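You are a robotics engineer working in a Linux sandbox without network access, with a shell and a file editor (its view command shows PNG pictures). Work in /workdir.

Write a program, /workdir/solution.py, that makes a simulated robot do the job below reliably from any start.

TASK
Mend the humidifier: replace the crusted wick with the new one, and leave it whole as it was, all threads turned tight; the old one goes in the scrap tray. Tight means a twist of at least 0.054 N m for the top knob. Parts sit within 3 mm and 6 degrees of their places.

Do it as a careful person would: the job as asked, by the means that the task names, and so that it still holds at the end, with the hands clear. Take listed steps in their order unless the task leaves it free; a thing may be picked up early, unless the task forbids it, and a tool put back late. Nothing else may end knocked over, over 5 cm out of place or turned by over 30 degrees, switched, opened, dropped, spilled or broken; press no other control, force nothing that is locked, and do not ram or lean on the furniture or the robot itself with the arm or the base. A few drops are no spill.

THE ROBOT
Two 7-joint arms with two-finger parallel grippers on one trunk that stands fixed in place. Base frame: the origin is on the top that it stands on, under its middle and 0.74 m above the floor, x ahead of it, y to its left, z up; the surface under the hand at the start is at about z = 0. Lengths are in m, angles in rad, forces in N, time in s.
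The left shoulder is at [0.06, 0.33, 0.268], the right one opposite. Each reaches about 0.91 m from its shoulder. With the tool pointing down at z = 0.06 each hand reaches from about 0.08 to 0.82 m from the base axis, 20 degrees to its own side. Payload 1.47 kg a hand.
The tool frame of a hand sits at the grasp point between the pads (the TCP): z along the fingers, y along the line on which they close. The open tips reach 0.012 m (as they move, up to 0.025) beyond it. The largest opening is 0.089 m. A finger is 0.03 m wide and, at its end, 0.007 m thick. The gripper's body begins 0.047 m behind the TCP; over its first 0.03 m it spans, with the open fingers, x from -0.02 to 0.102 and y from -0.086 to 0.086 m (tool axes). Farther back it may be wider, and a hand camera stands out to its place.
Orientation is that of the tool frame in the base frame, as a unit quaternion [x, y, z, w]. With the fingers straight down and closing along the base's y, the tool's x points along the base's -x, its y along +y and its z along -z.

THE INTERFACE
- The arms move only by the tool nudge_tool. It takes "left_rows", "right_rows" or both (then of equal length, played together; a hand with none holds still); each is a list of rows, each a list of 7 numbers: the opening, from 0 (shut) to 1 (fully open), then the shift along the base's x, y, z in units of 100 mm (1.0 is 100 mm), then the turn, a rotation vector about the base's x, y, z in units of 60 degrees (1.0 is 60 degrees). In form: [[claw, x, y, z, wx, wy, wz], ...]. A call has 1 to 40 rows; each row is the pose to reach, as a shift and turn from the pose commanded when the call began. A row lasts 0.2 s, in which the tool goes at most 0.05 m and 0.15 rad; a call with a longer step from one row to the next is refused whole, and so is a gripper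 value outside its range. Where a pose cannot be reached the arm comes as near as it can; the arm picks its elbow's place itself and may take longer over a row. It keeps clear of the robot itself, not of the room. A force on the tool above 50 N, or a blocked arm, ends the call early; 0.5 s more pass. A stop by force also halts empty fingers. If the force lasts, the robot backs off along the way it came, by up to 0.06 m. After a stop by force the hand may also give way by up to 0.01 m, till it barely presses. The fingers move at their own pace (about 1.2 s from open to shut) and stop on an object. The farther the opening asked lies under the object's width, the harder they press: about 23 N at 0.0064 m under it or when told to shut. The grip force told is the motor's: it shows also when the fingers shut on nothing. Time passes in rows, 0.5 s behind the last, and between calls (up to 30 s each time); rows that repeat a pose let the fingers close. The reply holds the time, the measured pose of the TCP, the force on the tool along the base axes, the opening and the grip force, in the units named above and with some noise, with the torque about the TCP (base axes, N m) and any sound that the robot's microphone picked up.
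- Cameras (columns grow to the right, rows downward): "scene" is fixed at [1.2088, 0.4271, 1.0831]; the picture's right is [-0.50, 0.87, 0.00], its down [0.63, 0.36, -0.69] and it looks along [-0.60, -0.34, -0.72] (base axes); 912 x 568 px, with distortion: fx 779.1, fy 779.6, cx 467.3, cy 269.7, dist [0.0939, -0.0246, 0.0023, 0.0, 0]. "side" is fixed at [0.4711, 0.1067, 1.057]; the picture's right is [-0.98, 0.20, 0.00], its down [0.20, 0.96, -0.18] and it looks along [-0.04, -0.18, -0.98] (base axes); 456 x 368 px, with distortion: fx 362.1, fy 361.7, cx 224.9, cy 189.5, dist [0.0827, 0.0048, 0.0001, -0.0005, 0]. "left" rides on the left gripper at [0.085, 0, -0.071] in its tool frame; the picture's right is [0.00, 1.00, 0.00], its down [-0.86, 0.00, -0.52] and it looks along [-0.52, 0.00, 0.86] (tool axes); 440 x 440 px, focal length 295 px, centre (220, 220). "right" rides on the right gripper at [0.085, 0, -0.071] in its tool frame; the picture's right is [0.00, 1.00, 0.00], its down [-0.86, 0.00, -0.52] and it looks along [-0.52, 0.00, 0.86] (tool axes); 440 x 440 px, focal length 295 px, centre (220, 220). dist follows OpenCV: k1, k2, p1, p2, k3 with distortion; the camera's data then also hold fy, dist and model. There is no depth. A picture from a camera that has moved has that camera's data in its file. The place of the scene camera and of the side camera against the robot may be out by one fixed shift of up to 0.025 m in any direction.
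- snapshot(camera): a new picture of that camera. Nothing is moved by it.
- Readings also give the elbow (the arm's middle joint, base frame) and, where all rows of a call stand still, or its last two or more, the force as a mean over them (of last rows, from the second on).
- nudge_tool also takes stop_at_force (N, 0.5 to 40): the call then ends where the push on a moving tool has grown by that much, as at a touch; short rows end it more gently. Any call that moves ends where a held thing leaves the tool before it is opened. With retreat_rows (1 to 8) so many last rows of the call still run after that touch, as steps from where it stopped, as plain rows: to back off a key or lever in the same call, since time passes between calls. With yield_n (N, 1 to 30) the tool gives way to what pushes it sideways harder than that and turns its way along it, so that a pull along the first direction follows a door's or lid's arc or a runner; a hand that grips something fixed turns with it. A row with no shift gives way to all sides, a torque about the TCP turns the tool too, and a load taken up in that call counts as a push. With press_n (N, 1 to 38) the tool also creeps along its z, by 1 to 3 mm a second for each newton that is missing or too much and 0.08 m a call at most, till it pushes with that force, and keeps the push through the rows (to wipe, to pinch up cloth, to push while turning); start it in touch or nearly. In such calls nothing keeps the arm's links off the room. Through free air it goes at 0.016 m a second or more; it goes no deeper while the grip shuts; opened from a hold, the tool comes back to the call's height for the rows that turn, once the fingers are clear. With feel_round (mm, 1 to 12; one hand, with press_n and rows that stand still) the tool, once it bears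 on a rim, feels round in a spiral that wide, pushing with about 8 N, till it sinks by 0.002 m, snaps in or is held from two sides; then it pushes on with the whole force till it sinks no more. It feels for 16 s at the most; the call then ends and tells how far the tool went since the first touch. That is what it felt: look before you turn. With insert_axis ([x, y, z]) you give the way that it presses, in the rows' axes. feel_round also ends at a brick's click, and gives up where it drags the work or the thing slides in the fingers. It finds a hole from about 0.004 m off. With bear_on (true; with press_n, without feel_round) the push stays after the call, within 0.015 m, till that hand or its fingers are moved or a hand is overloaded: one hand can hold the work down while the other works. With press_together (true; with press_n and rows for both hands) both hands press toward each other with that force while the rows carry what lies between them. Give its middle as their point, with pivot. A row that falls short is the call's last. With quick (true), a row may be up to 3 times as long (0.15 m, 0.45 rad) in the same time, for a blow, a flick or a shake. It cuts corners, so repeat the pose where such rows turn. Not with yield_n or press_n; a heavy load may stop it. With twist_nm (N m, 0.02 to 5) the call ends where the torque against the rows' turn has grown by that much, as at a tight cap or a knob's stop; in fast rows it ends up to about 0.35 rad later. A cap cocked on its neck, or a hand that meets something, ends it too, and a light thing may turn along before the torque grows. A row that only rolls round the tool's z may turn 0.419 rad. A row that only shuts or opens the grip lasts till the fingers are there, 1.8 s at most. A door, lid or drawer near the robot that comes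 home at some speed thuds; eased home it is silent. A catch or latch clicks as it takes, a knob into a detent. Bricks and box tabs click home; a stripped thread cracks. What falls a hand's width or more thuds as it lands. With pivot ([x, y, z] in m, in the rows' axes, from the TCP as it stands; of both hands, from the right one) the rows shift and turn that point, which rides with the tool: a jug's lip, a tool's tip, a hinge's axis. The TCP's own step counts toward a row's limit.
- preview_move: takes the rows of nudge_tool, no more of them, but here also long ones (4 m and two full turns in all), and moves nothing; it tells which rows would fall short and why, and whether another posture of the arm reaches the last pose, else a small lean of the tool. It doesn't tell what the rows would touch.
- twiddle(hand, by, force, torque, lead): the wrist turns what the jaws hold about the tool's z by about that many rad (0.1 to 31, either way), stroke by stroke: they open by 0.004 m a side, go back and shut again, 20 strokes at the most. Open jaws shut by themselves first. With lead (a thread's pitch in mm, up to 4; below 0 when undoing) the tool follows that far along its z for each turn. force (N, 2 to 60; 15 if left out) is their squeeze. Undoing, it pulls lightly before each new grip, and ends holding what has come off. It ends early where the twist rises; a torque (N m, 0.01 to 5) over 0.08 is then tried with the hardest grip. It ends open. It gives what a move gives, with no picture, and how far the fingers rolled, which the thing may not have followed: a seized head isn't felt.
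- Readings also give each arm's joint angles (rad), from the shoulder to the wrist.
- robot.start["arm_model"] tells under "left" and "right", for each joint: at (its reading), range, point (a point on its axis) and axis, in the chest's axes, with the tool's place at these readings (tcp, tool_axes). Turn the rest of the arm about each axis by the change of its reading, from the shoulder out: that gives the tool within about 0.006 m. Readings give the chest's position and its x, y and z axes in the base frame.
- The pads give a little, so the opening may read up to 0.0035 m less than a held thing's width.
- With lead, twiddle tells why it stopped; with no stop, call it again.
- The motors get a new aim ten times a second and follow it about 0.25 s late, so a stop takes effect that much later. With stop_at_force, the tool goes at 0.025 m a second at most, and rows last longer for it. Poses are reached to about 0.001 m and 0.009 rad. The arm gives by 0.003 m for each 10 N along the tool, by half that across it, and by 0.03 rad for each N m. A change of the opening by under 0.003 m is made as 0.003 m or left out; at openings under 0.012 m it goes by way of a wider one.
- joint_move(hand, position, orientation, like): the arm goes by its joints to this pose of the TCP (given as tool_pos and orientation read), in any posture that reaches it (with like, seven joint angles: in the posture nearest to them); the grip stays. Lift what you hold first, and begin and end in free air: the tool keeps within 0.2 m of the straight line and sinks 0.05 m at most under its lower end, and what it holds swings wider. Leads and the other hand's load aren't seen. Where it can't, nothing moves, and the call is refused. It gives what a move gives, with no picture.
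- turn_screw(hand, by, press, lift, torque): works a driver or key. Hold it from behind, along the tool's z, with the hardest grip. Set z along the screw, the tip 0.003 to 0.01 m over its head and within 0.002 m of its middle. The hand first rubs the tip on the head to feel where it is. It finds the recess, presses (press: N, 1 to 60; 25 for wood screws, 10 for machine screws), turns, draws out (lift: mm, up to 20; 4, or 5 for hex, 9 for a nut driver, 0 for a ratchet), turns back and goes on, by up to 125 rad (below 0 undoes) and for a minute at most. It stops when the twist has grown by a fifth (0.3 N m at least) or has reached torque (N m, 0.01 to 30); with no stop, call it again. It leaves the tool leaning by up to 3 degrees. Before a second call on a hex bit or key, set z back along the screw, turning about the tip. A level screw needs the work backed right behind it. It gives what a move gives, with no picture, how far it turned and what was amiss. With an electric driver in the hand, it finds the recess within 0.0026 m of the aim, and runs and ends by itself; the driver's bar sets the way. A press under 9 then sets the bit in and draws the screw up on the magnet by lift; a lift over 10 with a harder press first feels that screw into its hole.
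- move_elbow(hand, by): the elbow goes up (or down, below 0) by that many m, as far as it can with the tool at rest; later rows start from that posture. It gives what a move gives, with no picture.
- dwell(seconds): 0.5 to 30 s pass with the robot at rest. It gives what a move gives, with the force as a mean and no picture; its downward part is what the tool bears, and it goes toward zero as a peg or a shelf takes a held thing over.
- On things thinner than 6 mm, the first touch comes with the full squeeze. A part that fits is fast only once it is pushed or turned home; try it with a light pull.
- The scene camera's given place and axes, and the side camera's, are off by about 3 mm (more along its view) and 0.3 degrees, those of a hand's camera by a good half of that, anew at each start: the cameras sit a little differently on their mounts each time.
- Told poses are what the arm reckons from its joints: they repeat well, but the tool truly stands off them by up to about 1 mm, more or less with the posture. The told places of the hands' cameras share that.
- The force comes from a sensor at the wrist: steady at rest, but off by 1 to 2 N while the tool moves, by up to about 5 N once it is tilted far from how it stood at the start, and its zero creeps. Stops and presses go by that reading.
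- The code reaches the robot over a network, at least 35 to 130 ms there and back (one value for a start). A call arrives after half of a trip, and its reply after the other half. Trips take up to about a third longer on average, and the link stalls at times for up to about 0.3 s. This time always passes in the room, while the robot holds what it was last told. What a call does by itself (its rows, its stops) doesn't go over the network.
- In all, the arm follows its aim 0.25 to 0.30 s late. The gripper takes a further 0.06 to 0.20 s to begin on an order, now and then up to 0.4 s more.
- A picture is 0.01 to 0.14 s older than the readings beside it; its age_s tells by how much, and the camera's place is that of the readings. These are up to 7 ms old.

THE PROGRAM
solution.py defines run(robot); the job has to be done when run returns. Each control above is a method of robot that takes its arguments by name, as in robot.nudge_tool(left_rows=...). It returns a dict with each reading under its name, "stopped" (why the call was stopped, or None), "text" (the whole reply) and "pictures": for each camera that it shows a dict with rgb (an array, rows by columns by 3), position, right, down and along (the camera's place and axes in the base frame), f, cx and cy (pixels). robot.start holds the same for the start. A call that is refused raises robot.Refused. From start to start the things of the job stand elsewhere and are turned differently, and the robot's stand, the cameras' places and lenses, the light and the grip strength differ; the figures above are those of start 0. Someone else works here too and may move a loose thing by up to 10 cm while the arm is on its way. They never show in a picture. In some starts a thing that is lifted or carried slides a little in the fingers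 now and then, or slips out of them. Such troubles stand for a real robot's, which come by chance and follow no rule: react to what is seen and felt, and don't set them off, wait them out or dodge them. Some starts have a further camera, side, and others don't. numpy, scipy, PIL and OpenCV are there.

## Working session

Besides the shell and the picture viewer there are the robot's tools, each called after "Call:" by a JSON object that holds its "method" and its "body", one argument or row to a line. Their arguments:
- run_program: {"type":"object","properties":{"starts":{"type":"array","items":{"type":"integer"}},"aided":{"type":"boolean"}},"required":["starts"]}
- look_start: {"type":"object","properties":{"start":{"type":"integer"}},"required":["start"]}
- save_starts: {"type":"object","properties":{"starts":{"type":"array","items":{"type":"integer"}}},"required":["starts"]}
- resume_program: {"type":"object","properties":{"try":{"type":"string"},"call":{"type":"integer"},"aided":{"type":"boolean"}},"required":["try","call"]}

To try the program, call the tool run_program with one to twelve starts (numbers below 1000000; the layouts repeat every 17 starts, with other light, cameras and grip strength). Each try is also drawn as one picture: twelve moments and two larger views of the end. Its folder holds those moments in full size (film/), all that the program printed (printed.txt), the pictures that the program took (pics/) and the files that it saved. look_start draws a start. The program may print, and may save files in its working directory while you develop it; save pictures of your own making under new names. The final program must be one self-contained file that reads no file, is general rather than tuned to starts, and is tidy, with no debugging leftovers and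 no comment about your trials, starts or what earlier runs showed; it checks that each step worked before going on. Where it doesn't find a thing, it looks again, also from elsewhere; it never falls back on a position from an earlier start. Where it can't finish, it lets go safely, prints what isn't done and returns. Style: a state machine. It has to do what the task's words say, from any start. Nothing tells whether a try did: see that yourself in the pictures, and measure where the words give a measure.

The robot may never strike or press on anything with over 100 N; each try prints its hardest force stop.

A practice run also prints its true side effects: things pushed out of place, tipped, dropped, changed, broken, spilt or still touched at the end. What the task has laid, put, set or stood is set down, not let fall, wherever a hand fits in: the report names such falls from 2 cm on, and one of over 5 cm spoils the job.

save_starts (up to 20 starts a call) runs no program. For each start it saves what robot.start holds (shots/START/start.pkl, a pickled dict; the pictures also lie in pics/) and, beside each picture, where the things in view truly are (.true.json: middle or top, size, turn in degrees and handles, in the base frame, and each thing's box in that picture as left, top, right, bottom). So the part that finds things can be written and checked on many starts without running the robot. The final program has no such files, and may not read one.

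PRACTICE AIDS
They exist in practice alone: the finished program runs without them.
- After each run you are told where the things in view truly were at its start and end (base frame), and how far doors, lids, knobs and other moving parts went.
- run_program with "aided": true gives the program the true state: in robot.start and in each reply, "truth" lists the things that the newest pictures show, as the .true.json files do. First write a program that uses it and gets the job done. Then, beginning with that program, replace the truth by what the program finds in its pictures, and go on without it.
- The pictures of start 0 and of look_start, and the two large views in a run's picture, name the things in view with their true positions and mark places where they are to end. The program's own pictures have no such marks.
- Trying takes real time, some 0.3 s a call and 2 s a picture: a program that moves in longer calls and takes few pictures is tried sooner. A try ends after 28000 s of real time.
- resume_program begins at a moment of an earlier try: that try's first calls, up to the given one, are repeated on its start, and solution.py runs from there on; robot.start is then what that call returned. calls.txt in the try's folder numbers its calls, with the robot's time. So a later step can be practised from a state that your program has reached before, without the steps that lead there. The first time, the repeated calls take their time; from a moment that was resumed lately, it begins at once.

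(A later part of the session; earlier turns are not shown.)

Call:
{"method": "run_program", "body": {
  "starts": [59,60,61,62,63,64,65,66,67,68,69,70],
  "aided": true
}}

```text
start 59: the program ran to its end; ended at 656 s after 425 calls; force stops 0; side effects: none; picture: runs/028_start59/film.png
truly, at the start (base frame, m): humidifier water bowl middle [0.548, -0.101, 0.094], turned 176.0 degrees; new wick middle [0.307, -0.157, 0.039], turned 169.0 degrees; wick retainer middle [0.548, -0.101, 0.085], turned 176.0 degrees; fan cartridge middle [0.548, -0.101, 0.104], turned 176.0 degrees; humidifier housing middle [0.548, -0.101, 0.094], turned 176.0 degrees; air deflector middle [0.548, -0.101, 0.157], turned 176.0 degrees; top knob middle [0.548, -0.101, 0.176], turned 176.0 degrees; scrap top [0.322, 0.064, 0.013], turned 179.0 degrees; humidifier leaflet middle [0.513, -0.328, 0.133], turned -179.0 degrees; scrap tray middle [0.322, 0.064, 0.02], turned 179.0 degrees
truly, at the end (base frame, m): humidifier water bowl middle [0.549, -0.102, 0.094], turned 176.0 degrees; new wick middle [0.549, -0.102, 0.047], turned -170.0 degrees; wick retainer middle [0.549, -0.102, 0.085], turned 174.0 degrees; fan cartridge middle [0.549, -0.102, 0.104], turned 175.0 degrees; humidifier housing middle [0.55, -0.103, 0.094], turned 176.0 degrees; air deflector middle [0.55, -0.102, 0.157], turned 175.0 degrees; top knob middle [0.549, -0.102, 0.176], turned 6.0 degrees; crusted wick middle [0.322, 0.063, 0.043], turned 166.0 degrees; scrap top [0.322, 0.064, 0.013], turned 179.0 degrees; scrap tray middle [0.322, 0.064, 0.02], turned 179.0 degrees; humidifier project board middle [0.526, -0.024, 0.005], turned 179.0 degrees; humidifier leaflet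 middle [0.513, -0.328, 0.133], turned -179.0 degrees
   SAB dropped old wick at [ 541.9 -101.1  262.6]
Setback: the old wick has slipped from the fingers.
   ASTRAY truth old wick {'centre': [0.55, -0.101, 0.047], 'tilt': 0, 'foot_top_z': [0.017, 0.077]} last [ 549.7 -100.6    9. ]
Setback: the fingers missed the spacer.
Setback: the spacer is not in its place.
   ASTRAY truth spacer {'centre': [0.473, 0.1, 0.017], 'tilt': 0, 'foot_top_z': [0.009, 0.025]} last [540.2  40.1   9. ]
The humidifier has its new wick and is closed tight; the old wick is in the scrap tray.
END t 655.5 calls 425 cpu 26.726444919

start 60: the program ran to its end; ended at 579 s after 376 calls; force stops 0; side effects: none; picture: runs/028_start60/film.png
truly, at the start (base frame, m): humidifier water bowl middle [0.461, 0.1, 0.094], turned -39.0 degrees; new wick middle [0.649, 0.073, 0.039], turned -137.0 degrees; wick retainer middle [0.461, 0.1, 0.085], turned -39.0 degrees; fan cartridge middle [0.461, 0.1, 0.104], turned -39.0 degrees; humidifier housing middle [0.461, 0.1, 0.094], turned -39.0 degrees; air deflector middle [0.461, 0.1, 0.157], turned -39.0 degrees; top knob middle [0.461, 0.1, 0.176], turned -39.0 degrees; scrap top [0.63, -0.062, 0.013], turned 0.0 degrees; humidifier leaflet middle [0.402, 0.329, 0.133], turned -4.0 degrees; humidifier project board middle [0.424, 0.021, 0.005], turned 0.0 degrees
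truly, at the end (base frame, m): humidifier water bowl middle [0.461, 0.101, 0.094], turned -39.0 degrees; new wick middle [0.46, 0.101, 0.047], turned -98.0 degrees; wick retainer middle [0.461, 0.101, 0.085], turned -40.0 degrees; fan cartridge middle [0.462, 0.1, 0.104], turned -41.0 degrees; humidifier housing middle [0.461, 0.101, 0.094], turned -39.0 degrees; air deflector middle [0.462, 0.101, 0.157], turned -39.0 degrees; top knob middle [0.461, 0.101, 0.176], turned -171.0 degrees; crusted wick middle [0.63, -0.064, 0.043], turned -59.0 degrees; scrap top [0.63, -0.062, 0.013], turned 0.0 degrees; scrap tray middle [0.63, -0.062, 0.02], turned 0.0 degrees; humidifier leaflet middle [0.402, 0.329, 0.133], turned -4.0 degrees; humidifier project board middle [0.424, 0.021, 0.005], turned 0.0 degrees
   SAB dropped retainer at [381.  -49.1 173.7]
Setback: the retainer has slipped from the fingers.
   ASTRAY truth retainer {'centre': [0.394, -0.037, 0.017], 'tilt': 0, 'foot_top_z': [0.009, 0.024]} last [390.1 -50.1   9. ]
The humidifier has its new wick and is closed tight; the old wick is in the scrap tray.
END t 579.0 calls 376 cpu 20.748417029

start 61: the program ran to its end; ended at 644 s after 436 calls; force stops 0; side effects: none; picture: runs/028_start61/film.png
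truly, at the start (base frame, m): humidifier water bowl middle [0.366, 0.009, 0.094], turned 34.0 degrees; new wick middle [0.587, 0.118, 0.039], turned 81.0 degrees; wick retainer middle [0.366, 0.009, 0.085], turned 34.0 degrees; fan cartridge middle [0.367, 0.009, 0.104], turned 34.0 degrees; humidifier housing middle [0.366, 0.009, 0.094], turned 34.0 degrees; air deflector middle [0.366, 0.009, 0.157], turned 34.0 degrees; top knob middle [0.366, 0.009, 0.176], turned 34.0 degrees; scrap top [0.566, -0.029, 0.013], turned 0.0 degrees; humidifier leaflet middle [0.395, 0.345, 0.133], turned 1.0 degrees; humidifier project board middle [0.36, 0.055, 0.005], turned 0.0 degrees; scrap tray middle [0.566, -0.029, 0.02], turned 0.0 degrees
truly, at the end (base frame, m): humidifier water bowl middle [0.369, 0.016, 0.094], turned 28.0 degrees; new wick middle [0.368, 0.016, 0.047], turned 82.0 degrees; fan cartridge middle [0.37, 0.016, 0.104], turned 26.0 degrees; humidifier housing middle [0.37, 0.016, 0.094], turned 28.0 degrees; air deflector middle [0.37, 0.016, 0.157], turned 28.0 degrees; top knob middle [0.369, 0.016, 0.176], turned 72.0 degrees; crusted wick middle [0.566, -0.022, 0.043], turned -17.0 degrees; scrap top [0.566, -0.029, 0.013], turned 0.0 degrees; scrap tray middle [0.566, -0.029, 0.02], turned 0.0 degrees; humidifier leaflet middle [0.395, 0.345, 0.133], turned 1.0 degrees; humidifier project board middle [0.361, 0.055, 0.005], turned 0.0 degrees
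   SAB dropped spacer at [ 329.8 -140.1   79. ]
Setback: the spacer has slipped from the fingers.
   ASTRAY truth spacer {'centre': [0.359, -0.226, 0.01], 'tilt': 90, 'foot_top_z': [-0.004, 0.024]} last [ 330.1 -140.2    0. ]
Setback: the spacer had toppled.
   ASTRAY truth spacer {'centre': [0.206, 0.062, 0.017], 'tilt': 0, 'foot_top_z': [0.009, 0.025]} last [204.5  61.4   9. ]
Setback: the fingers missed the spacer.
Setback: the spacer is not in its place.
   ASTRAY truth spacer {'centre': [0.255, 0.127, 0.017], 'tilt': 0, 'foot_top_z': [0.009, 0.025]} last [206.4  63.8   8.4]
   SAB dropped old wick at [359.9   8.7 206.6]
Setback: the old wick has slipped from the fingers.
   ASTRAY truth old wick {'centre': [0.366, 0.009, 0.047], 'tilt': 0, 'foot_top_z': [0.017, 0.077]} last [367.1   9.3   9. ]
The humidifier has its new wick and is closed tight; the old wick is in the scrap tray.
END t 644.2 calls 436 cpu 35.582118681

start 62: the program ran to its end; ended at 790 s after 496 calls; force stops 0; side effects: none; picture: runs/028_start62/film.png
truly, at the start (base frame, m): humidifier water bowl middle [0.68, -0.013, 0.094], turned 140.0 degrees; new wick middle [0.431, -0.084, 0.039], turned 26.0 degrees; fan cartridge middle [0.679, -0.012, 0.104], turned 140.0 degrees; humidifier housing middle [0.68, -0.013, 0.094], turned 140.0 degrees; air deflector middle [0.68, -0.013, 0.157], turned 140.0 degrees; top knob middle [0.68, -0.013, 0.176], turned 140.0 degrees; scrap top [0.437, 0.052, 0.013], turned -174.0 degrees; scrap tray middle [0.437, 0.052, 0.02], turned -174.0 degrees; humidifier leaflet middle [0.628, -0.325, 0.133], turned -179.0 degrees
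truly, at the end (base frame, m): humidifier water bowl middle [0.682, -0.014, 0.094], turned 138.0 degrees; new wick middle [0.681, -0.014, 0.047], turned 42.0 degrees; fan cartridge middle [0.682, -0.013, 0.104], turned 131.0 degrees; humidifier housing middle [0.682, -0.014, 0.094], turned 138.0 degrees; air deflector middle [0.682, -0.014, 0.157], turned 139.0 degrees; top knob middle [0.682, -0.014, 0.176], turned -25.0 degrees; crusted wick middle [0.434, 0.051, 0.043], turned -174.0 degrees; scrap top [0.436, 0.052, 0.013], turned -174.0 degrees; scrap tray middle [0.436, 0.052, 0.02], turned -174.0 degrees; humidifier project board middle [0.65, -0.012, 0.005], turned -174.0 degrees
   SAB dropped retainer at [ 561.8 -126.8  175.3]
Setback: the retainer has slipped from the fingers.
   ASTRAY truth retainer {'centre': [0.562, -0.137, 0.017], 'tilt': 0, 'foot_top_z': [0.009, 0.024]} last [ 569.8 -124.3    9. ]
   SAB dropped old wick at [561.2  17.6 264.1]
Setback: the old wick has slipped from the fingers.
   ASTRAY truth old wick {'centre': [0.618, 0.186, 0.027], 'tilt': 90, 'foot_top_z': [-0.01, 0.064]} last [561.2  17.4   9. ]
Setback: the old wick is not in its place.
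   ASTRAY truth old wick {'centre': [0.619, 0.193, 0.027], 'tilt': 90, 'foot_top_z': [-0.007, 0.061]} last [641.6 172.3  27.3]
Setback: the old wick had toppled.
   ASTRAY truth old wick {'centre': [0.627, 0.228, 0.03], 'tilt': 180, 'foot_top_z': [0.0, 0.06]} last [625. 225.   0.]
The humidifier has its new wick and is closed tight; the old wick is in the scrap tray.
END t 789.3 calls 496 cpu 34.838871083

start 63: the program ran to its end; ended at 816 s after 541 calls; force stops 0; side effects: none; picture: runs/028_start63/film.png
truly, at the start (base frame, m): humidifier water bowl middle [0.603, -0.065, 0.094], turned -152.0 degrees; new wick middle [0.555, 0.064, 0.039], turned 109.0 degrees; wick retainer middle [0.603, -0.065, 0.085], turned -152.0 degrees; fan cartridge middle [0.602, -0.066, 0.104], turned -152.0 degrees; fan spacer middle [0.603, -0.065, 0.124], turned -152.0 degrees; humidifier housing middle [0.603, -0.065, 0.094], turned -152.0 degrees; air deflector middle [0.603, -0.065, 0.157], turned -152.0 degrees; top knob middle [0.603, -0.065, 0.176], turned -152.0 degrees; scrap top [0.39, 0.093, 0.013], turned -178.0 degrees; scrap tray middle [0.39, 0.093, 0.02], turned -178.0 degrees; humidifier leaflet middle [0.576, -0.287, 0.133], turned 177.0 degrees; humidifier project board middle [0.598, 0.016, 0.005], turned -178.0 degrees
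truly, at the end (base frame, m): humidifier water bowl middle [0.602, -0.065, 0.094], turned -155.0 degrees; new wick middle [0.602, -0.065, 0.047], turned 84.0 degrees; wick retainer middle [0.602, -0.065, 0.085], turned 144.0 degrees; fan cartridge middle [0.602, -0.065, 0.104], turned -157.0 degrees; fan spacer middle [0.603, -0.065, 0.124], turned -156.0 degrees; humidifier housing middle [0.603, -0.065, 0.094], turned -155.0 degrees; air deflector middle [0.603, -0.065, 0.157], turned -156.0 degrees; top knob middle [0.602, -0.065, 0.176], turned 44.0 degrees; crusted wick middle [0.39, 0.093, 0.043], turned -151.0 degrees; scrap top [0.39, 0.092, 0.013], turned -178.0 degrees; scrap tray middle [0.39, 0.092, 0.02], turned -178.0 degrees; humidifier project board middle [0.598, 0.016, 0.005], turned -178.0 degrees
   SAB dropped retainer at [560.5 -67.8 214.3]
Setback: the retainer has slipped from the fingers.
   ASTRAY truth retainer {'centre': [0.568, -0.066, 0.085], 'tilt': 0, 'foot_top_z': [0.077, 0.092]} last [568.7 -66.7   9. ]
Setback: the retainer is not in its place.
   ASTRAY truth retainer {'centre': [0.568, -0.066, 0.085], 'tilt': 0, 'foot_top_z': [0.077, 0.092]} last [569.4 -66.4  79.4]
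Setback: the retainer is not in its place.
   ASTRAY truth retainer {'centre': [0.568, -0.066, 0.085], 'tilt': 0, 'foot_top_z': [0.077, 0.092]} last [569.6 -66.7  79.7]
Setback: the retainer had toppled.
Setback: the retainer is not in its place.
Setback: the retainer had toppled.
   ASTRAY truth retainer {'centre': [0.524, 0.271, 0.008], 'tilt': 180, 'foot_top_z': [0.0, 0.015]} last [548.2 313.5   0. ]
Setback: the retainer is not in its place.
   ASTRAY truth retainer {'centre': [0.524, 0.271, 0.008], 'tilt': 180, 'foot_top_z': [0.0, 0.015]} last [525.7 271.8  13.1]
Setback: the retainer had toppled.
   ASTRAY truth retainer {'centre': [0.555, 0.32, 0.008], 'tilt': 0, 'foot_top_z': [0.0, 0.015]} last [548.  313.8   0. ]
The humidifier has its new wick and is closed tight; the old wick is in the scrap tray.
END t 815.3 calls 541 cpu 54.429630913

start 64: the program ran to its end; ended at 609 s after 411 calls; force stops 0; side effects: hu old wick was dropped, not set down; picture: runs/028_start64/film.png
truly, at the start (base frame, m): humidifier water bowl middle [0.439, -0.094, 0.094], turned 147.0 degrees; new wick middle [0.315, -0.048, 0.039], turned 3.0 degrees; wick retainer middle [0.439, -0.094, 0.085], turned 147.0 degrees; fan cartridge middle [0.439, -0.094, 0.104], turned 147.0 degrees; humidifier housing middle [0.439, -0.094, 0.094], turned 147.0 degrees; air deflector middle [0.439, -0.094, 0.157], turned 147.0 degrees; top knob middle [0.439, -0.094, 0.176], turned 147.0 degrees; scrap top [0.285, 0.094, 0.013], turned 173.0 degrees; scrap tray middle [0.285, 0.094, 0.02], turned 173.0 degrees; humidifier leaflet middle [0.544, -0.336, 0.133], turned -177.0 degrees; humidifier project board middle [0.478, -0.015, 0.005], turned 173.0 degrees
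truly, at the end (base frame, m): humidifier water bowl middle [0.439, -0.095, 0.094], turned 147.0 degrees; new wick middle [0.438, -0.094, 0.047], turned 10.0 degrees; fan cartridge middle [0.439, -0.094, 0.104], turned 147.0 degrees; humidifier housing middle [0.439, -0.095, 0.094], turned 148.0 degrees; air deflector middle [0.439, -0.095, 0.157], turned 147.0 degrees; top knob middle [0.439, -0.095, 0.176], turned 24.0 degrees; crusted wick middle [0.28, 0.094, 0.043], turned 125.0 degrees; scrap top [0.286, 0.093, 0.013], turned 173.0 degrees; scrap tray middle [0.286, 0.093, 0.02], turned 173.0 degrees; humidifier project board middle [0.479, -0.015, 0.005], turned 173.0 degrees; humidifier leaflet middle [0.544, -0.336, 0.133], turned -177.0 degrees
   SAB dropped retainer at [486.3  50.8 202.3]
Setback: the retainer has slipped from the fingers.
   ASTRAY truth retainer {'centre': [0.482, 0.03, 0.017], 'tilt': 0, 'foot_top_z': [0.009, 0.024]} last [494.9  55.2   9. ]
   SAB dropped old wick at [274.4  90.4 234.9]
Setback: the old wick has slipped from the fingers.
   ASTRAY truth old wick {'centre': [0.32, 0.085, 0.043], 'tilt': 0, 'foot_top_z': [0.013, 0.073]} last [282.   92.4  13. ]
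The humidifier has its new wick and is closed tight; the old wick is in the scrap tray.
END t 608.6 calls 411 cpu 25.157555439

start 65: the program ran to its end; ended at 606 s after 394 calls; force stops 0; side effects: none; picture: runs/028_start65/film.png
truly, at the start (base frame, m): humidifier water bowl middle [0.536, 0.024, 0.094], turned 167.0 degrees; new wick middle [0.428, 0.047, 0.039], turned -8.0 degrees; fan cartridge middle [0.535, 0.024, 0.104], turned 167.0 degrees; humidifier housing middle [0.536, 0.024, 0.094], turned 167.0 degrees; air deflector middle [0.536, 0.024, 0.157], turned 167.0 degrees; top knob middle [0.536, 0.024, 0.176], turned 167.0 degrees; scrap top [0.382, 0.149, 0.013], turned 173.0 degrees; scrap tray middle [0.382, 0.149, 0.02], turned 173.0 degrees; humidifier leaflet middle [0.533, -0.29, 0.133], turned -180.0 degrees; humidifier project board middle [0.575, 0.04, 0.005], turned 173.0 degrees
truly, at the end (base frame, m): humidifier water bowl middle [0.537, 0.025, 0.094], turned 168.0 degrees; new wick middle [0.537, 0.024, 0.047], turned -3.0 degrees; fan cartridge middle [0.537, 0.026, 0.104], turned 175.0 degrees; humidifier housing middle [0.537, 0.025, 0.094], turned 168.0 degrees; air deflector middle [0.538, 0.025, 0.157], turned 170.0 degrees; top knob middle [0.537, 0.025, 0.176], turned 53.0 degrees; crusted wick middle [0.38, 0.15, 0.043], turned 158.0 degrees; scrap top [0.382, 0.148, 0.013], turned 173.0 degrees; scrap tray middle [0.382, 0.148, 0.02], turned 173.0 degrees; humidifier project board middle [0.575, 0.04, 0.005], turned 173.0 degrees; humidifier leaflet middle [0.533, -0.29, 0.133], turned -180.0 degrees
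   SAB dropped spacer at [555.4 145.1 169.9]
Setback: the spacer has slipped from the fingers.
   ASTRAY truth spacer {'centre': [0.585, 0.181, 0.017], 'tilt': 0, 'foot_top_z': [0.009, 0.025]} last [554.9 145.2   9. ]
The humidifier has its new wick and is closed tight; the old wick is in the scrap tray.
END t 605.9 calls 394 cpu 25.295047598

start 66: the program ran to its end; ended at 599 s after 387 calls; force stops 0; side effects: none; picture: runs/028_start66/film.png
truly, at the start (base frame, m): humidifier water bowl middle [0.614, -0.089, 0.094], turned -150.0 degrees; new wick middle [0.461, -0.137, 0.039], turned -1.0 degrees; wick retainer middle [0.614, -0.089, 0.085], turned -150.0 degrees; fan cartridge middle [0.614, -0.089, 0.104], turned -150.0 degrees; humidifier housing middle [0.614, -0.089, 0.094], turned -150.0 degrees; air deflector middle [0.614, -0.089, 0.157], turned -150.0 degrees; top knob middle [0.614, -0.089, 0.176], turned -150.0 degrees; scrap top [0.386, 0.066, 0.013], turned 179.0 degrees; scrap tray middle [0.386, 0.066, 0.02], turned 179.0 degrees; humidifier leaflet middle [0.607, -0.311, 0.133], turned 179.0 degrees; humidifier project board middle [0.589, -0.023, 0.005], turned 179.0 degrees
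truly, at the end (base frame, m): humidifier water bowl middle [0.615, -0.09, 0.094], turned -152.0 degrees; new wick middle [0.614, -0.091, 0.047], turned 10.0 degrees; wick retainer middle [0.615, -0.09, 0.085], turned -155.0 degrees; fan cartridge middle [0.614, -0.09, 0.104], turned -155.0 degrees; humidifier housing middle [0.614, -0.09, 0.094], turned -152.0 degrees; air deflector middle [0.615, -0.09, 0.157], turned -153.0 degrees; top knob middle [0.615, -0.09, 0.176], turned 51.0 degrees; crusted wick middle [0.374, 0.064, 0.043], turned -143.0 degrees; scrap top [0.386, 0.066, 0.013], turned 179.0 degrees; scrap tray middle [0.386, 0.066, 0.02], turned 179.0 degrees; humidifier project board middle [0.589, -0.023, 0.005], turned 179.0 degrees
The humidifier has its new wick and is closed tight; the old wick is in the scrap tray.
END t 598.5 calls 387 cpu 20.777990238

start 67: the program ran to its end; ended at 637 s after 450 calls; force stops 0; side effects: none; picture: runs/028_start67/film.png
truly, at the start (base frame, m): humidifier water bowl middle [0.528, -0.018, 0.094], turned -167.0 degrees; new wick middle [0.389, -0.132, 0.039], turned 80.0 degrees; wick retainer middle [0.528, -0.018, 0.085], turned -167.0 degrees; fan cartridge middle [0.528, -0.018, 0.104], turned -167.0 degrees; humidifier housing middle [0.528, -0.018, 0.094], turned -167.0 degrees; air deflector middle [0.528, -0.018, 0.157], turned -167.0 degrees; top knob middle [0.528, -0.018, 0.176], turned -167.0 degrees; scrap top [0.375, 0.079, 0.013], turned 174.0 degrees; scrap tray middle [0.375, 0.079, 0.02], turned 174.0 degrees
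truly, at the end (base frame, m): humidifier water bowl middle [0.526, -0.025, 0.094], turned 178.0 degrees; new wick middle [0.526, -0.025, 0.047], turned 65.0 degrees; fan cartridge middle [0.526, -0.024, 0.104], turned 91.0 degrees; humidifier housing middle [0.526, -0.025, 0.094], turned 179.0 degrees; air deflector middle [0.526, -0.025, 0.157], turned 179.0 degrees; top knob middle [0.526, -0.025, 0.176], turned 10.0 degrees; crusted wick middle [0.374, 0.081, 0.043], turned -163.0 degrees; scrap top [0.375, 0.079, 0.013], turned 174.0 degrees; scrap tray middle [0.375, 0.079, 0.02], turned 174.0 degrees; humidifier project board middle [0.57, -0.026, 0.005], turned 174.0 degrees; humidifier leaflet middle [0.585, -0.338, 0.133], turned 178.0 degrees
   SAB dropped old wick at [519.6 -24.  216.2]
Setback: the old wick has slipped from the fingers.
   ASTRAY truth old wick {'centre': [0.53, -0.021, 0.047], 'tilt': 0, 'foot_top_z': [0.017, 0.077]} last [527. -23.   9.]
Setback: the fan has slipped from the fingers.
   ASTRAY truth fan {'centre': [0.567, 0.241, 0.012], 'tilt': 0, 'foot_top_z': [0.0, 0.024]} last [587.1 221.5   0. ]
The humidifier has its new wick and is closed tight; the old wick is in the scrap tray.
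END t 636.8 calls 450 cpu 26.495263031

start 68: the program ran to its end; ended at 625 s after 400 calls; force stops 0; side effects: none; picture: runs/028_start68/film.png
truly, at the start (base frame, m): humidifier water bowl middle [0.479, 0.002, 0.094], turned 177.0 degrees; new wick middle [0.264, -0.162, 0.039], turned 168.0 degrees; fan cartridge middle [0.479, 0.002, 0.104], turned 177.0 degrees; humidifier housing middle [0.479, 0.002, 0.094], turned 177.0 degrees; air deflector middle [0.479, 0.002, 0.157], turned 177.0 degrees; top knob middle [0.479, 0.002, 0.176], turned 177.0 degrees; scrap top [0.283, 0.055, 0.013], turned -180.0 degrees; scrap tray middle [0.283, 0.055, 0.02], turned -180.0 degrees; humidifier project board middle [0.488, -0.029, 0.005], turned -180.0 degrees; humidifier leaflet middle [0.618, -0.32, 0.133], turned -177.0 degrees
truly, at the end (base frame, m): humidifier water bowl middle [0.486, 0.001, 0.094], turned 172.0 degrees; new wick middle [0.485, 0.001, 0.047], turned -168.0 degrees; fan cartridge middle [0.486, 0.001, 0.104], turned 170.0 degrees; humidifier housing middle [0.486, 0.001, 0.094], turned 172.0 degrees; air deflector middle [0.487, 0.001, 0.157], turned 170.0 degrees; top knob middle [0.486, 0.001, 0.176], turned 72.0 degrees; crusted wick middle [0.283, 0.056, 0.043], turned 165.0 degrees; scrap top [0.283, 0.054, 0.013], turned -180.0 degrees; scrap tray middle [0.283, 0.054, 0.02], turned -180.0 degrees; humidifier project board middle [0.489, -0.029, 0.005], turned -180.0 degrees
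   SAB dropped old wick at [473.3   0.6 234.4]
Setback: the old wick has slipped from the fingers.
   ASTRAY truth old wick {'centre': [0.48, 0.002, 0.047], 'tilt': 0, 'foot_top_z': [0.017, 0.077]} last [480.6   1.4   9. ]
Setback: the fingers missed the retainer.
Setback: the retainer is not in its place.
   ASTRAY truth retainer {'centre': [0.296, -0.123, 0.017], 'tilt': 0, 'foot_top_z': [0.009, 0.024]} last [ 388.8 -109.9    9. ]
The humidifier has its new wick and is closed tight; the old wick is in the scrap tray.
END t 624.7 calls 400 cpu 23.345243544

start 69: the program ran to its end; ended at 360 s after 233 calls; force stops 0; side effects: hu old wick was dropped, not set down; picture: runs/028_start69/film.png
truly, at the start (base frame, m): humidifier water bowl middle [0.642, -0.007, 0.094], turned -146.0 degrees; new wick middle [0.381, -0.048, 0.039], turned -121.0 degrees; wick retainer middle [0.642, -0.007, 0.085], turned -146.0 degrees; fan cartridge middle [0.641, -0.007, 0.104], turned -146.0 degrees; humidifier housing middle [0.642, -0.007, 0.094], turned -146.0 degrees; air deflector middle [0.642, -0.007, 0.157], turned -146.0 degrees; top knob middle [0.642, -0.007, 0.176], turned -146.0 degrees; scrap top [0.424, 0.059, 0.013], turned -177.0 degrees; scrap tray middle [0.424, 0.059, 0.02], turned -177.0 degrees; humidifier leaflet middle [0.559, -0.338, 0.133], turned 179.0 degrees
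truly, at the end (base frame, m): humidifier water bowl middle [0.62, 0.002, 0.094], turned -146.0 degrees; new wick middle [0.62, 0.001, 0.047], turned -162.0 degrees; wick retainer middle [0.539, -0.125, 0.017], turned -162.0 degrees; fan cartridge middle [0.585, 0.235, 0.012], turned -137.0 degrees; fan spacer middle [0.676, 0.115, 0.017], turned -145.0 degrees; humidifier housing middle [0.256, -0.201, 0.055], turned 174.0 degrees; air deflector middle [0.72, 0.265, 0.009], turned -122.0 degrees; top knob middle [0.555, 0.114, 0.018], turned 156.0 degrees; crusted wick middle [0.395, 0.033, 0.039], turned -86.0 degrees; scrap top [0.424, 0.059, 0.013], turned -177.0 degrees; scrap tray middle [0.424, 0.059, 0.02], turned -177.0 degrees; humidifier project board middle [0.633, -0.015, 0.005], turned -177.0 degrees; humidifier leaflet middle [0.559, -0.338, 0.133], turned 179.0 degrees
   SAB dropped old wick at [414.8  60.8 269.9]
Setback: the old wick has slipped from the fingers.
   ASTRAY truth old wick {'centre': [0.395, 0.033, 0.039], 'tilt': 90, 'foot_top_z': [0.006, 0.072]} last [393.4  58.   13. ]
The job is not done, as the hand can't get at the old wick.
 - not mounted: retainer, fan, spacer, housing, deflector, knob
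 - the knob is not tight
 - the humidifier is not back in its place
END t 359.8 calls 233 cpu 16.556134148

start 70: the program ran to its end; ended at 612 s after 403 calls; force stops 0; side effects: none; picture: runs/028_start70/film.png
truly, at the start (base frame, m): humidifier water bowl middle [0.356, 0.006, 0.094], turned 14.0 degrees; new wick middle [0.622, 0.127, 0.039], turned 157.0 degrees; wick retainer middle [0.356, 0.006, 0.085], turned 14.0 degrees; fan cartridge middle [0.357, 0.006, 0.104], turned 14.0 degrees; humidifier housing middle [0.356, 0.006, 0.094], turned 14.0 degrees; air deflector middle [0.356, 0.006, 0.157], turned 14.0 degrees; top knob middle [0.356, 0.006, 0.176], turned 14.0 degrees; scrap top [0.604, -0.047, 0.013], turned -2.0 degrees; humidifier leaflet middle [0.407, 0.339, 0.133], turned -1.0 degrees; humidifier project board middle [0.402, 0.045, 0.005], turned -2.0 degrees
truly, at the end (base frame, m): humidifier water bowl middle [0.349, 0.008, 0.094], turned 14.0 degrees; new wick middle [0.349, 0.008, 0.047], turned 168.0 degrees; wick retainer middle [0.348, 0.008, 0.085], turned 16.0 degrees; fan cartridge middle [0.349, 0.008, 0.104], turned 19.0 degrees; humidifier housing middle [0.348, 0.007, 0.094], turned 18.0 degrees; air deflector middle [0.348, 0.008, 0.157], turned 16.0 degrees; top knob middle [0.349, 0.008, 0.176], turned 53.0 degrees; crusted wick middle [0.602, -0.044, 0.043], turned -34.0 degrees; scrap top [0.604, -0.047, 0.013], turned -2.0 degrees; scrap tray middle [0.604, -0.047, 0.02], turned -2.0 degrees; humidifier leaflet middle [0.407, 0.339, 0.133], turned -1.0 degrees; humidifier project board middle [0.402, 0.045, 0.005], turned -2.0 degrees
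   SAB dropped spacer at [269.2 -65.8 198.1]
Setback: the spacer has slipped from the fingers.
   ASTRAY truth spacer {'centre': [0.298, -0.066, 0.017], 'tilt': 180, 'foot_top_z': [0.009, 0.025]} last [269.3 -65.4   9. ]
Setback: the fan sits badly in the fingers.
Setback: the fan has slipped from the fingers.
   ASTRAY truth fan {'centre': [0.358, 0.007, 0.104], 'tilt': 0, 'foot_top_z': [0.092, 0.116]} last [361.1  12.5   9. ]
Setback: the humidifier stands elsewhere.
The humidifier has its new wick and is closed tight; the old wick is in the scrap tray.
END t 612.0 calls 403 cpu 46.136069995
```

```bash
cd /workdir; grep -n "search_fallen\|find_lying\|Setback" runs/028_start63/log.txt | grep -i "retainer" | sed 's/   */ /g' | cut -c1-170 | head -24; echo; grep -B12 -A8 "sits badly" runs/028_start70/log.txt | sed 's/   */ /g' | cut -c1-185
```

```text
186:Setback: the retainer has slipped from the fingers.
198: search_fallen p166 retainer [569.4 -66.3 79.6] d[0. 0. 0.] lean 177.3 e1.00 c1.00 ERR [ 1.1 -0.3] z 2.6 ttilt 0 [find_astray<recover<run]
202: see p168 retainer [569.4 -66.4 79.4] d[-0. -0.1 -0.3] lean 177.3 e0.75 c0.72 ERR [ 1.1 -0.3] z 2.4 ttilt 0 [find_lying<take<right_up]
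204: see p170 retainer [569.7 -66.7 79.7] d[ 0.3 -0.3 0.3] lean 177.3 e0.45 c0.59 ERR [ 1.4 -0.7] z 2.7 ttilt 0 [find_lying<take<right_up]
205:Setback: the retainer is not in its place.
217: search_fallen p181 retainer [569. -66.1 80.1] d[0. 0. 0.] lean 177.3 e1.00 c1.00 ERR [ 0.7 -0. ] z 3.1 ttilt 0 [find_astray<recover<run]
221: see p183 retainer [569.6 -66.7 79.7] d[ 0.5 -0.6 -0.4] lean 177.3 e0.76 c0.71 ERR [ 1.3 -0.7] z 2.7 ttilt 0 [find_lying<take<right_up]
223: see p185 retainer [569.8 -66.7 79.7] d[0.2 0.1 0.1] lean 177.3 e0.47 c0.51 ERR [ 1.5 -0.6] z 2.7 ttilt 0 [find_lying<take<right_up]
224:Setback: the retainer is not in its place.
236: search_fallen p196 retainer [569. -66.5 79.4] d[0. 0. 0.] lean 177.5 e1.00 c1.00 ERR [ 0.7 -0.4] z 2.4 ttilt 0 [find_astray<recover<run]
240: see p198 retainer [569.8 -66.7 79.1] d[ 0.8 -0.3 -0.3] lean 177.6 e0.79 c0.70 ERR [ 1.5 -0.6] z 2.1 ttilt 0 [find_lying<take<right_up]
242: see p200 retainer [568.9 -66.4 78.6] d[-0.9 0.3 -0.5] lean 177.7 e0.53 c0.51 ERR [ 0.6 -0.4] z 1.6 ttilt 0 [find_lying<take<right_up]
248:Setback: the retainer had toppled.
259: search_fallen p214 retainer [569.3 343. 15. ] d[0. 0. 0.] lean 176.7 e1.00 c1.00 [find_astray<recover<run]
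263: see p216 retainer [569.4 342.6 14.7] d[ 0.1 -0.5 -0.3] lean 176.7 e0.90 c0.78 [find_lying<take<right_up]
265: see p218 retainer [569.6 343. 14.7] d[0.2 0.5 0. ] lean 176.8 e0.48 c0.76 [find_lying<take<right_up]
266:Setback: the retainer is not in its place.
277: search_fallen p227 retainer [569. 343.1 14.6] d[0. 0. 0.] lean 176.7 e1.00 c1.00 [find_astray<recover<run]
281: see p229 retainer [569.3 343.2 14.3] d[ 0.3 0.1 -0.3] lean 176.7 e0.90 c0.75 [find_lying<take<right_up]
283: see p231 retainer [569.7 343.1 14.5] d[ 0.4 -0.1 0.2] lean 176.7 e0.52 c0.77 [find_lying<take<right_up]
289:Setback: the retainer had toppled.
301: search_fallen p247 retainer [525.1 271.8 13. ] d[0. 0. 0.] lean 176.2 e1.00 c1.00 ERR [0.7 0.6] z 13.0 ttilt 180 [find_astray<recover<run]
305: see p249 retainer [525.7 271.8 13.1] d[ 0.5 -0. 0.1] lean 176.2 e0.87 c0.79 ERR [1.2 0.6] z 13.1 ttilt 180 [find_lying<take<right_up]
307: see p251 retainer [525.7 271.1 13.5] d[-0. -0.7 0.4] lean 176.3 e0.45 c0.80 ERR [ 1.2 -0.2] z 13.5 ttilt 180 [find_lying<take<right_up]

 130 t198.0 r n14 p[270.9 -64.8 36.2] miss[ 0.9 0.2 10.7] az7 sw45 ti0 F[0.1 0. 0.3] Tz0.00 o20.0 el562 stop_ STOP:stopped in row 10 (right hand): the force on the tool changed by as mu
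 131 t200.0 r n5 p[270.6 -64.8 86.5] miss[0.6 0.2 0.3] az7 sw45 ti0 F[ 0. 0. -0.2] Tz-0.01 o35.9 el565 [let_go<set_down]
 see p132 spacer [269.6 -65.1 8.9] d[-1.2 -0.2 -0.1] lean 0.0 e0.98 c0.52 ERR [-0.4 -0.1] z -0.1 ttilt 180 [find_lying<set_down<park]
== take_off call 132 t200 cpu10 held=None stack=3
 134 t202.6 r n9 p[348. 7. 223.4] miss[0.1 0.2 0.7] az4 sw46 ti14 F[-0.5 -0.6 0. ] Tz0.03 o35.9 el565 [travel<take]
 see p135 humidifier [356.5 7.5 9.1] d[0.2 0.2 0.1] lean 0.1 e0.94 c0.30 ERR [0.3 0.4] z 0.1 ttilt 0 [find_base<find_mounted<take]
 136 t204.7 r n6 p[348.3 7.2 181.9] miss[ 0.3 0.3 -0.6] az3 sw46 ti40 F[-1.1 -1.3 -1. ] Tz0.13 o47.3 el560 [take<take]
 see p137 humidifier [356.2 7.6 9. ] d[-0.1 0.2 -0. ] lean 0.1 e0.97 c0.09 ERR [0.2 0.3] z -0.0 ttilt 0 [find_base<find_mounted<take]
 138 t207.4 r n5 p[349.1 7.1 133.1] miss[1.2 0.3 0.6] az3 sw46 ti40 F[-1. -1.6 -0.4] Tz0.15 o47.3 el563 stop_ [take<take]
 139 t208.8 r n1 p[349. 7.4 133. ] miss[1.1 0.6 0.5] az3 sw46 ti40 F[-0.9 -1.9 -0.5] Tz0.15 o31.3 el563 [grip<grip]
 140 t211.1 r n8 p[348.3 7.4 238.8] miss[0.4 0.6 0.7] az3 sw46 ti40 F[-1.2 -1.6 -0.8] Tz0.15 o31.3 el555 [lift<lift]
 sight_held p141 fan [359.7 7.8 198.2] d[4.2 0.1 0.4] lean 4.6 e0.33 c0.10 ERR [1.8 0.8] z 106.2 ttilt 1 [measure_hold<lift<lift]
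Setback: the fan sits badly in the fingers.
== park call 141 t211 cpu11 held=fan stack=2
 143 t212.5 r n11 p[353.9 12.2 238.1] miss[-119.1 -104.3 138.1] az3 sw46 ti40 F[-1.3 -1.6 -0.6] Tz0.15 o21.9 el557 STOP:stopped in row 1 (right hand): the held thing left the tool; the 
Setback: the fan has slipped from the fingers.
== recover call 143 t212 cpu11 held=None stack=2
 ASTRAY truth fan {'centre': [0.358, 0.007, 0.104], 'tilt': 0, 'foot_top_z': [0.092, 0.116]} last [361.1 12.5 9. ]
 146 t215.6 r n1 p[353.9 12.2 238.1] miss[0. 0. 0.] az3 sw46 ti40 F[-1.3 -1.7 -0.6] Tz0.16 o47.3 el557 [recover<run]
 147 t217.2 r n5 p[360.6 12.4 300.4] miss[-0.5 -0.1 0.4] az4 sw45 ti0 F[-0.1 -0.3 -0.1] Tz0.00 o47.3 el564 [travel<lookouts]
 149 t218.6 r n3 p[354.6 112.7 299.7] miss[-0.1 0.4 -0.3] az11 sw45 ti0 F[-0.2 -0.1 -0.1] Tz0.00 o47.3 el546 [travel<lookouts]
```

```bash
cd /workdir && ls && cat build.sh && wc -l src/*
```

```text
build.sh
exp
pics
runs
shots
solution.py
src
start0
tmp
#!/bin/bash
cd /workdir
cat src/vision.py src/parts.py src/hand.py src/plan.py src/worker.py src/job.py > solution.py
if [ -n "$1" ]; then cat exp/devlog.py >> solution.py; fi
if [ "$1" = sab ]; then cat exp/sabotage.py >> solution.py; fi
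if [ "$1" = tum ]; then cat exp/tumble.py >> solution.py; fi
if [ "$1" = res ]; then cat exp/resume.py >> solution.py; fi
python3 -m py_compile solution.py && rm -rf __pycache__
  195 src/hand.py
  436 src/job.py
    1 src/order
  309 src/parts.py
  211 src/plan.py
  379 src/vision.py
  283 src/worker.py
 1814 total
```

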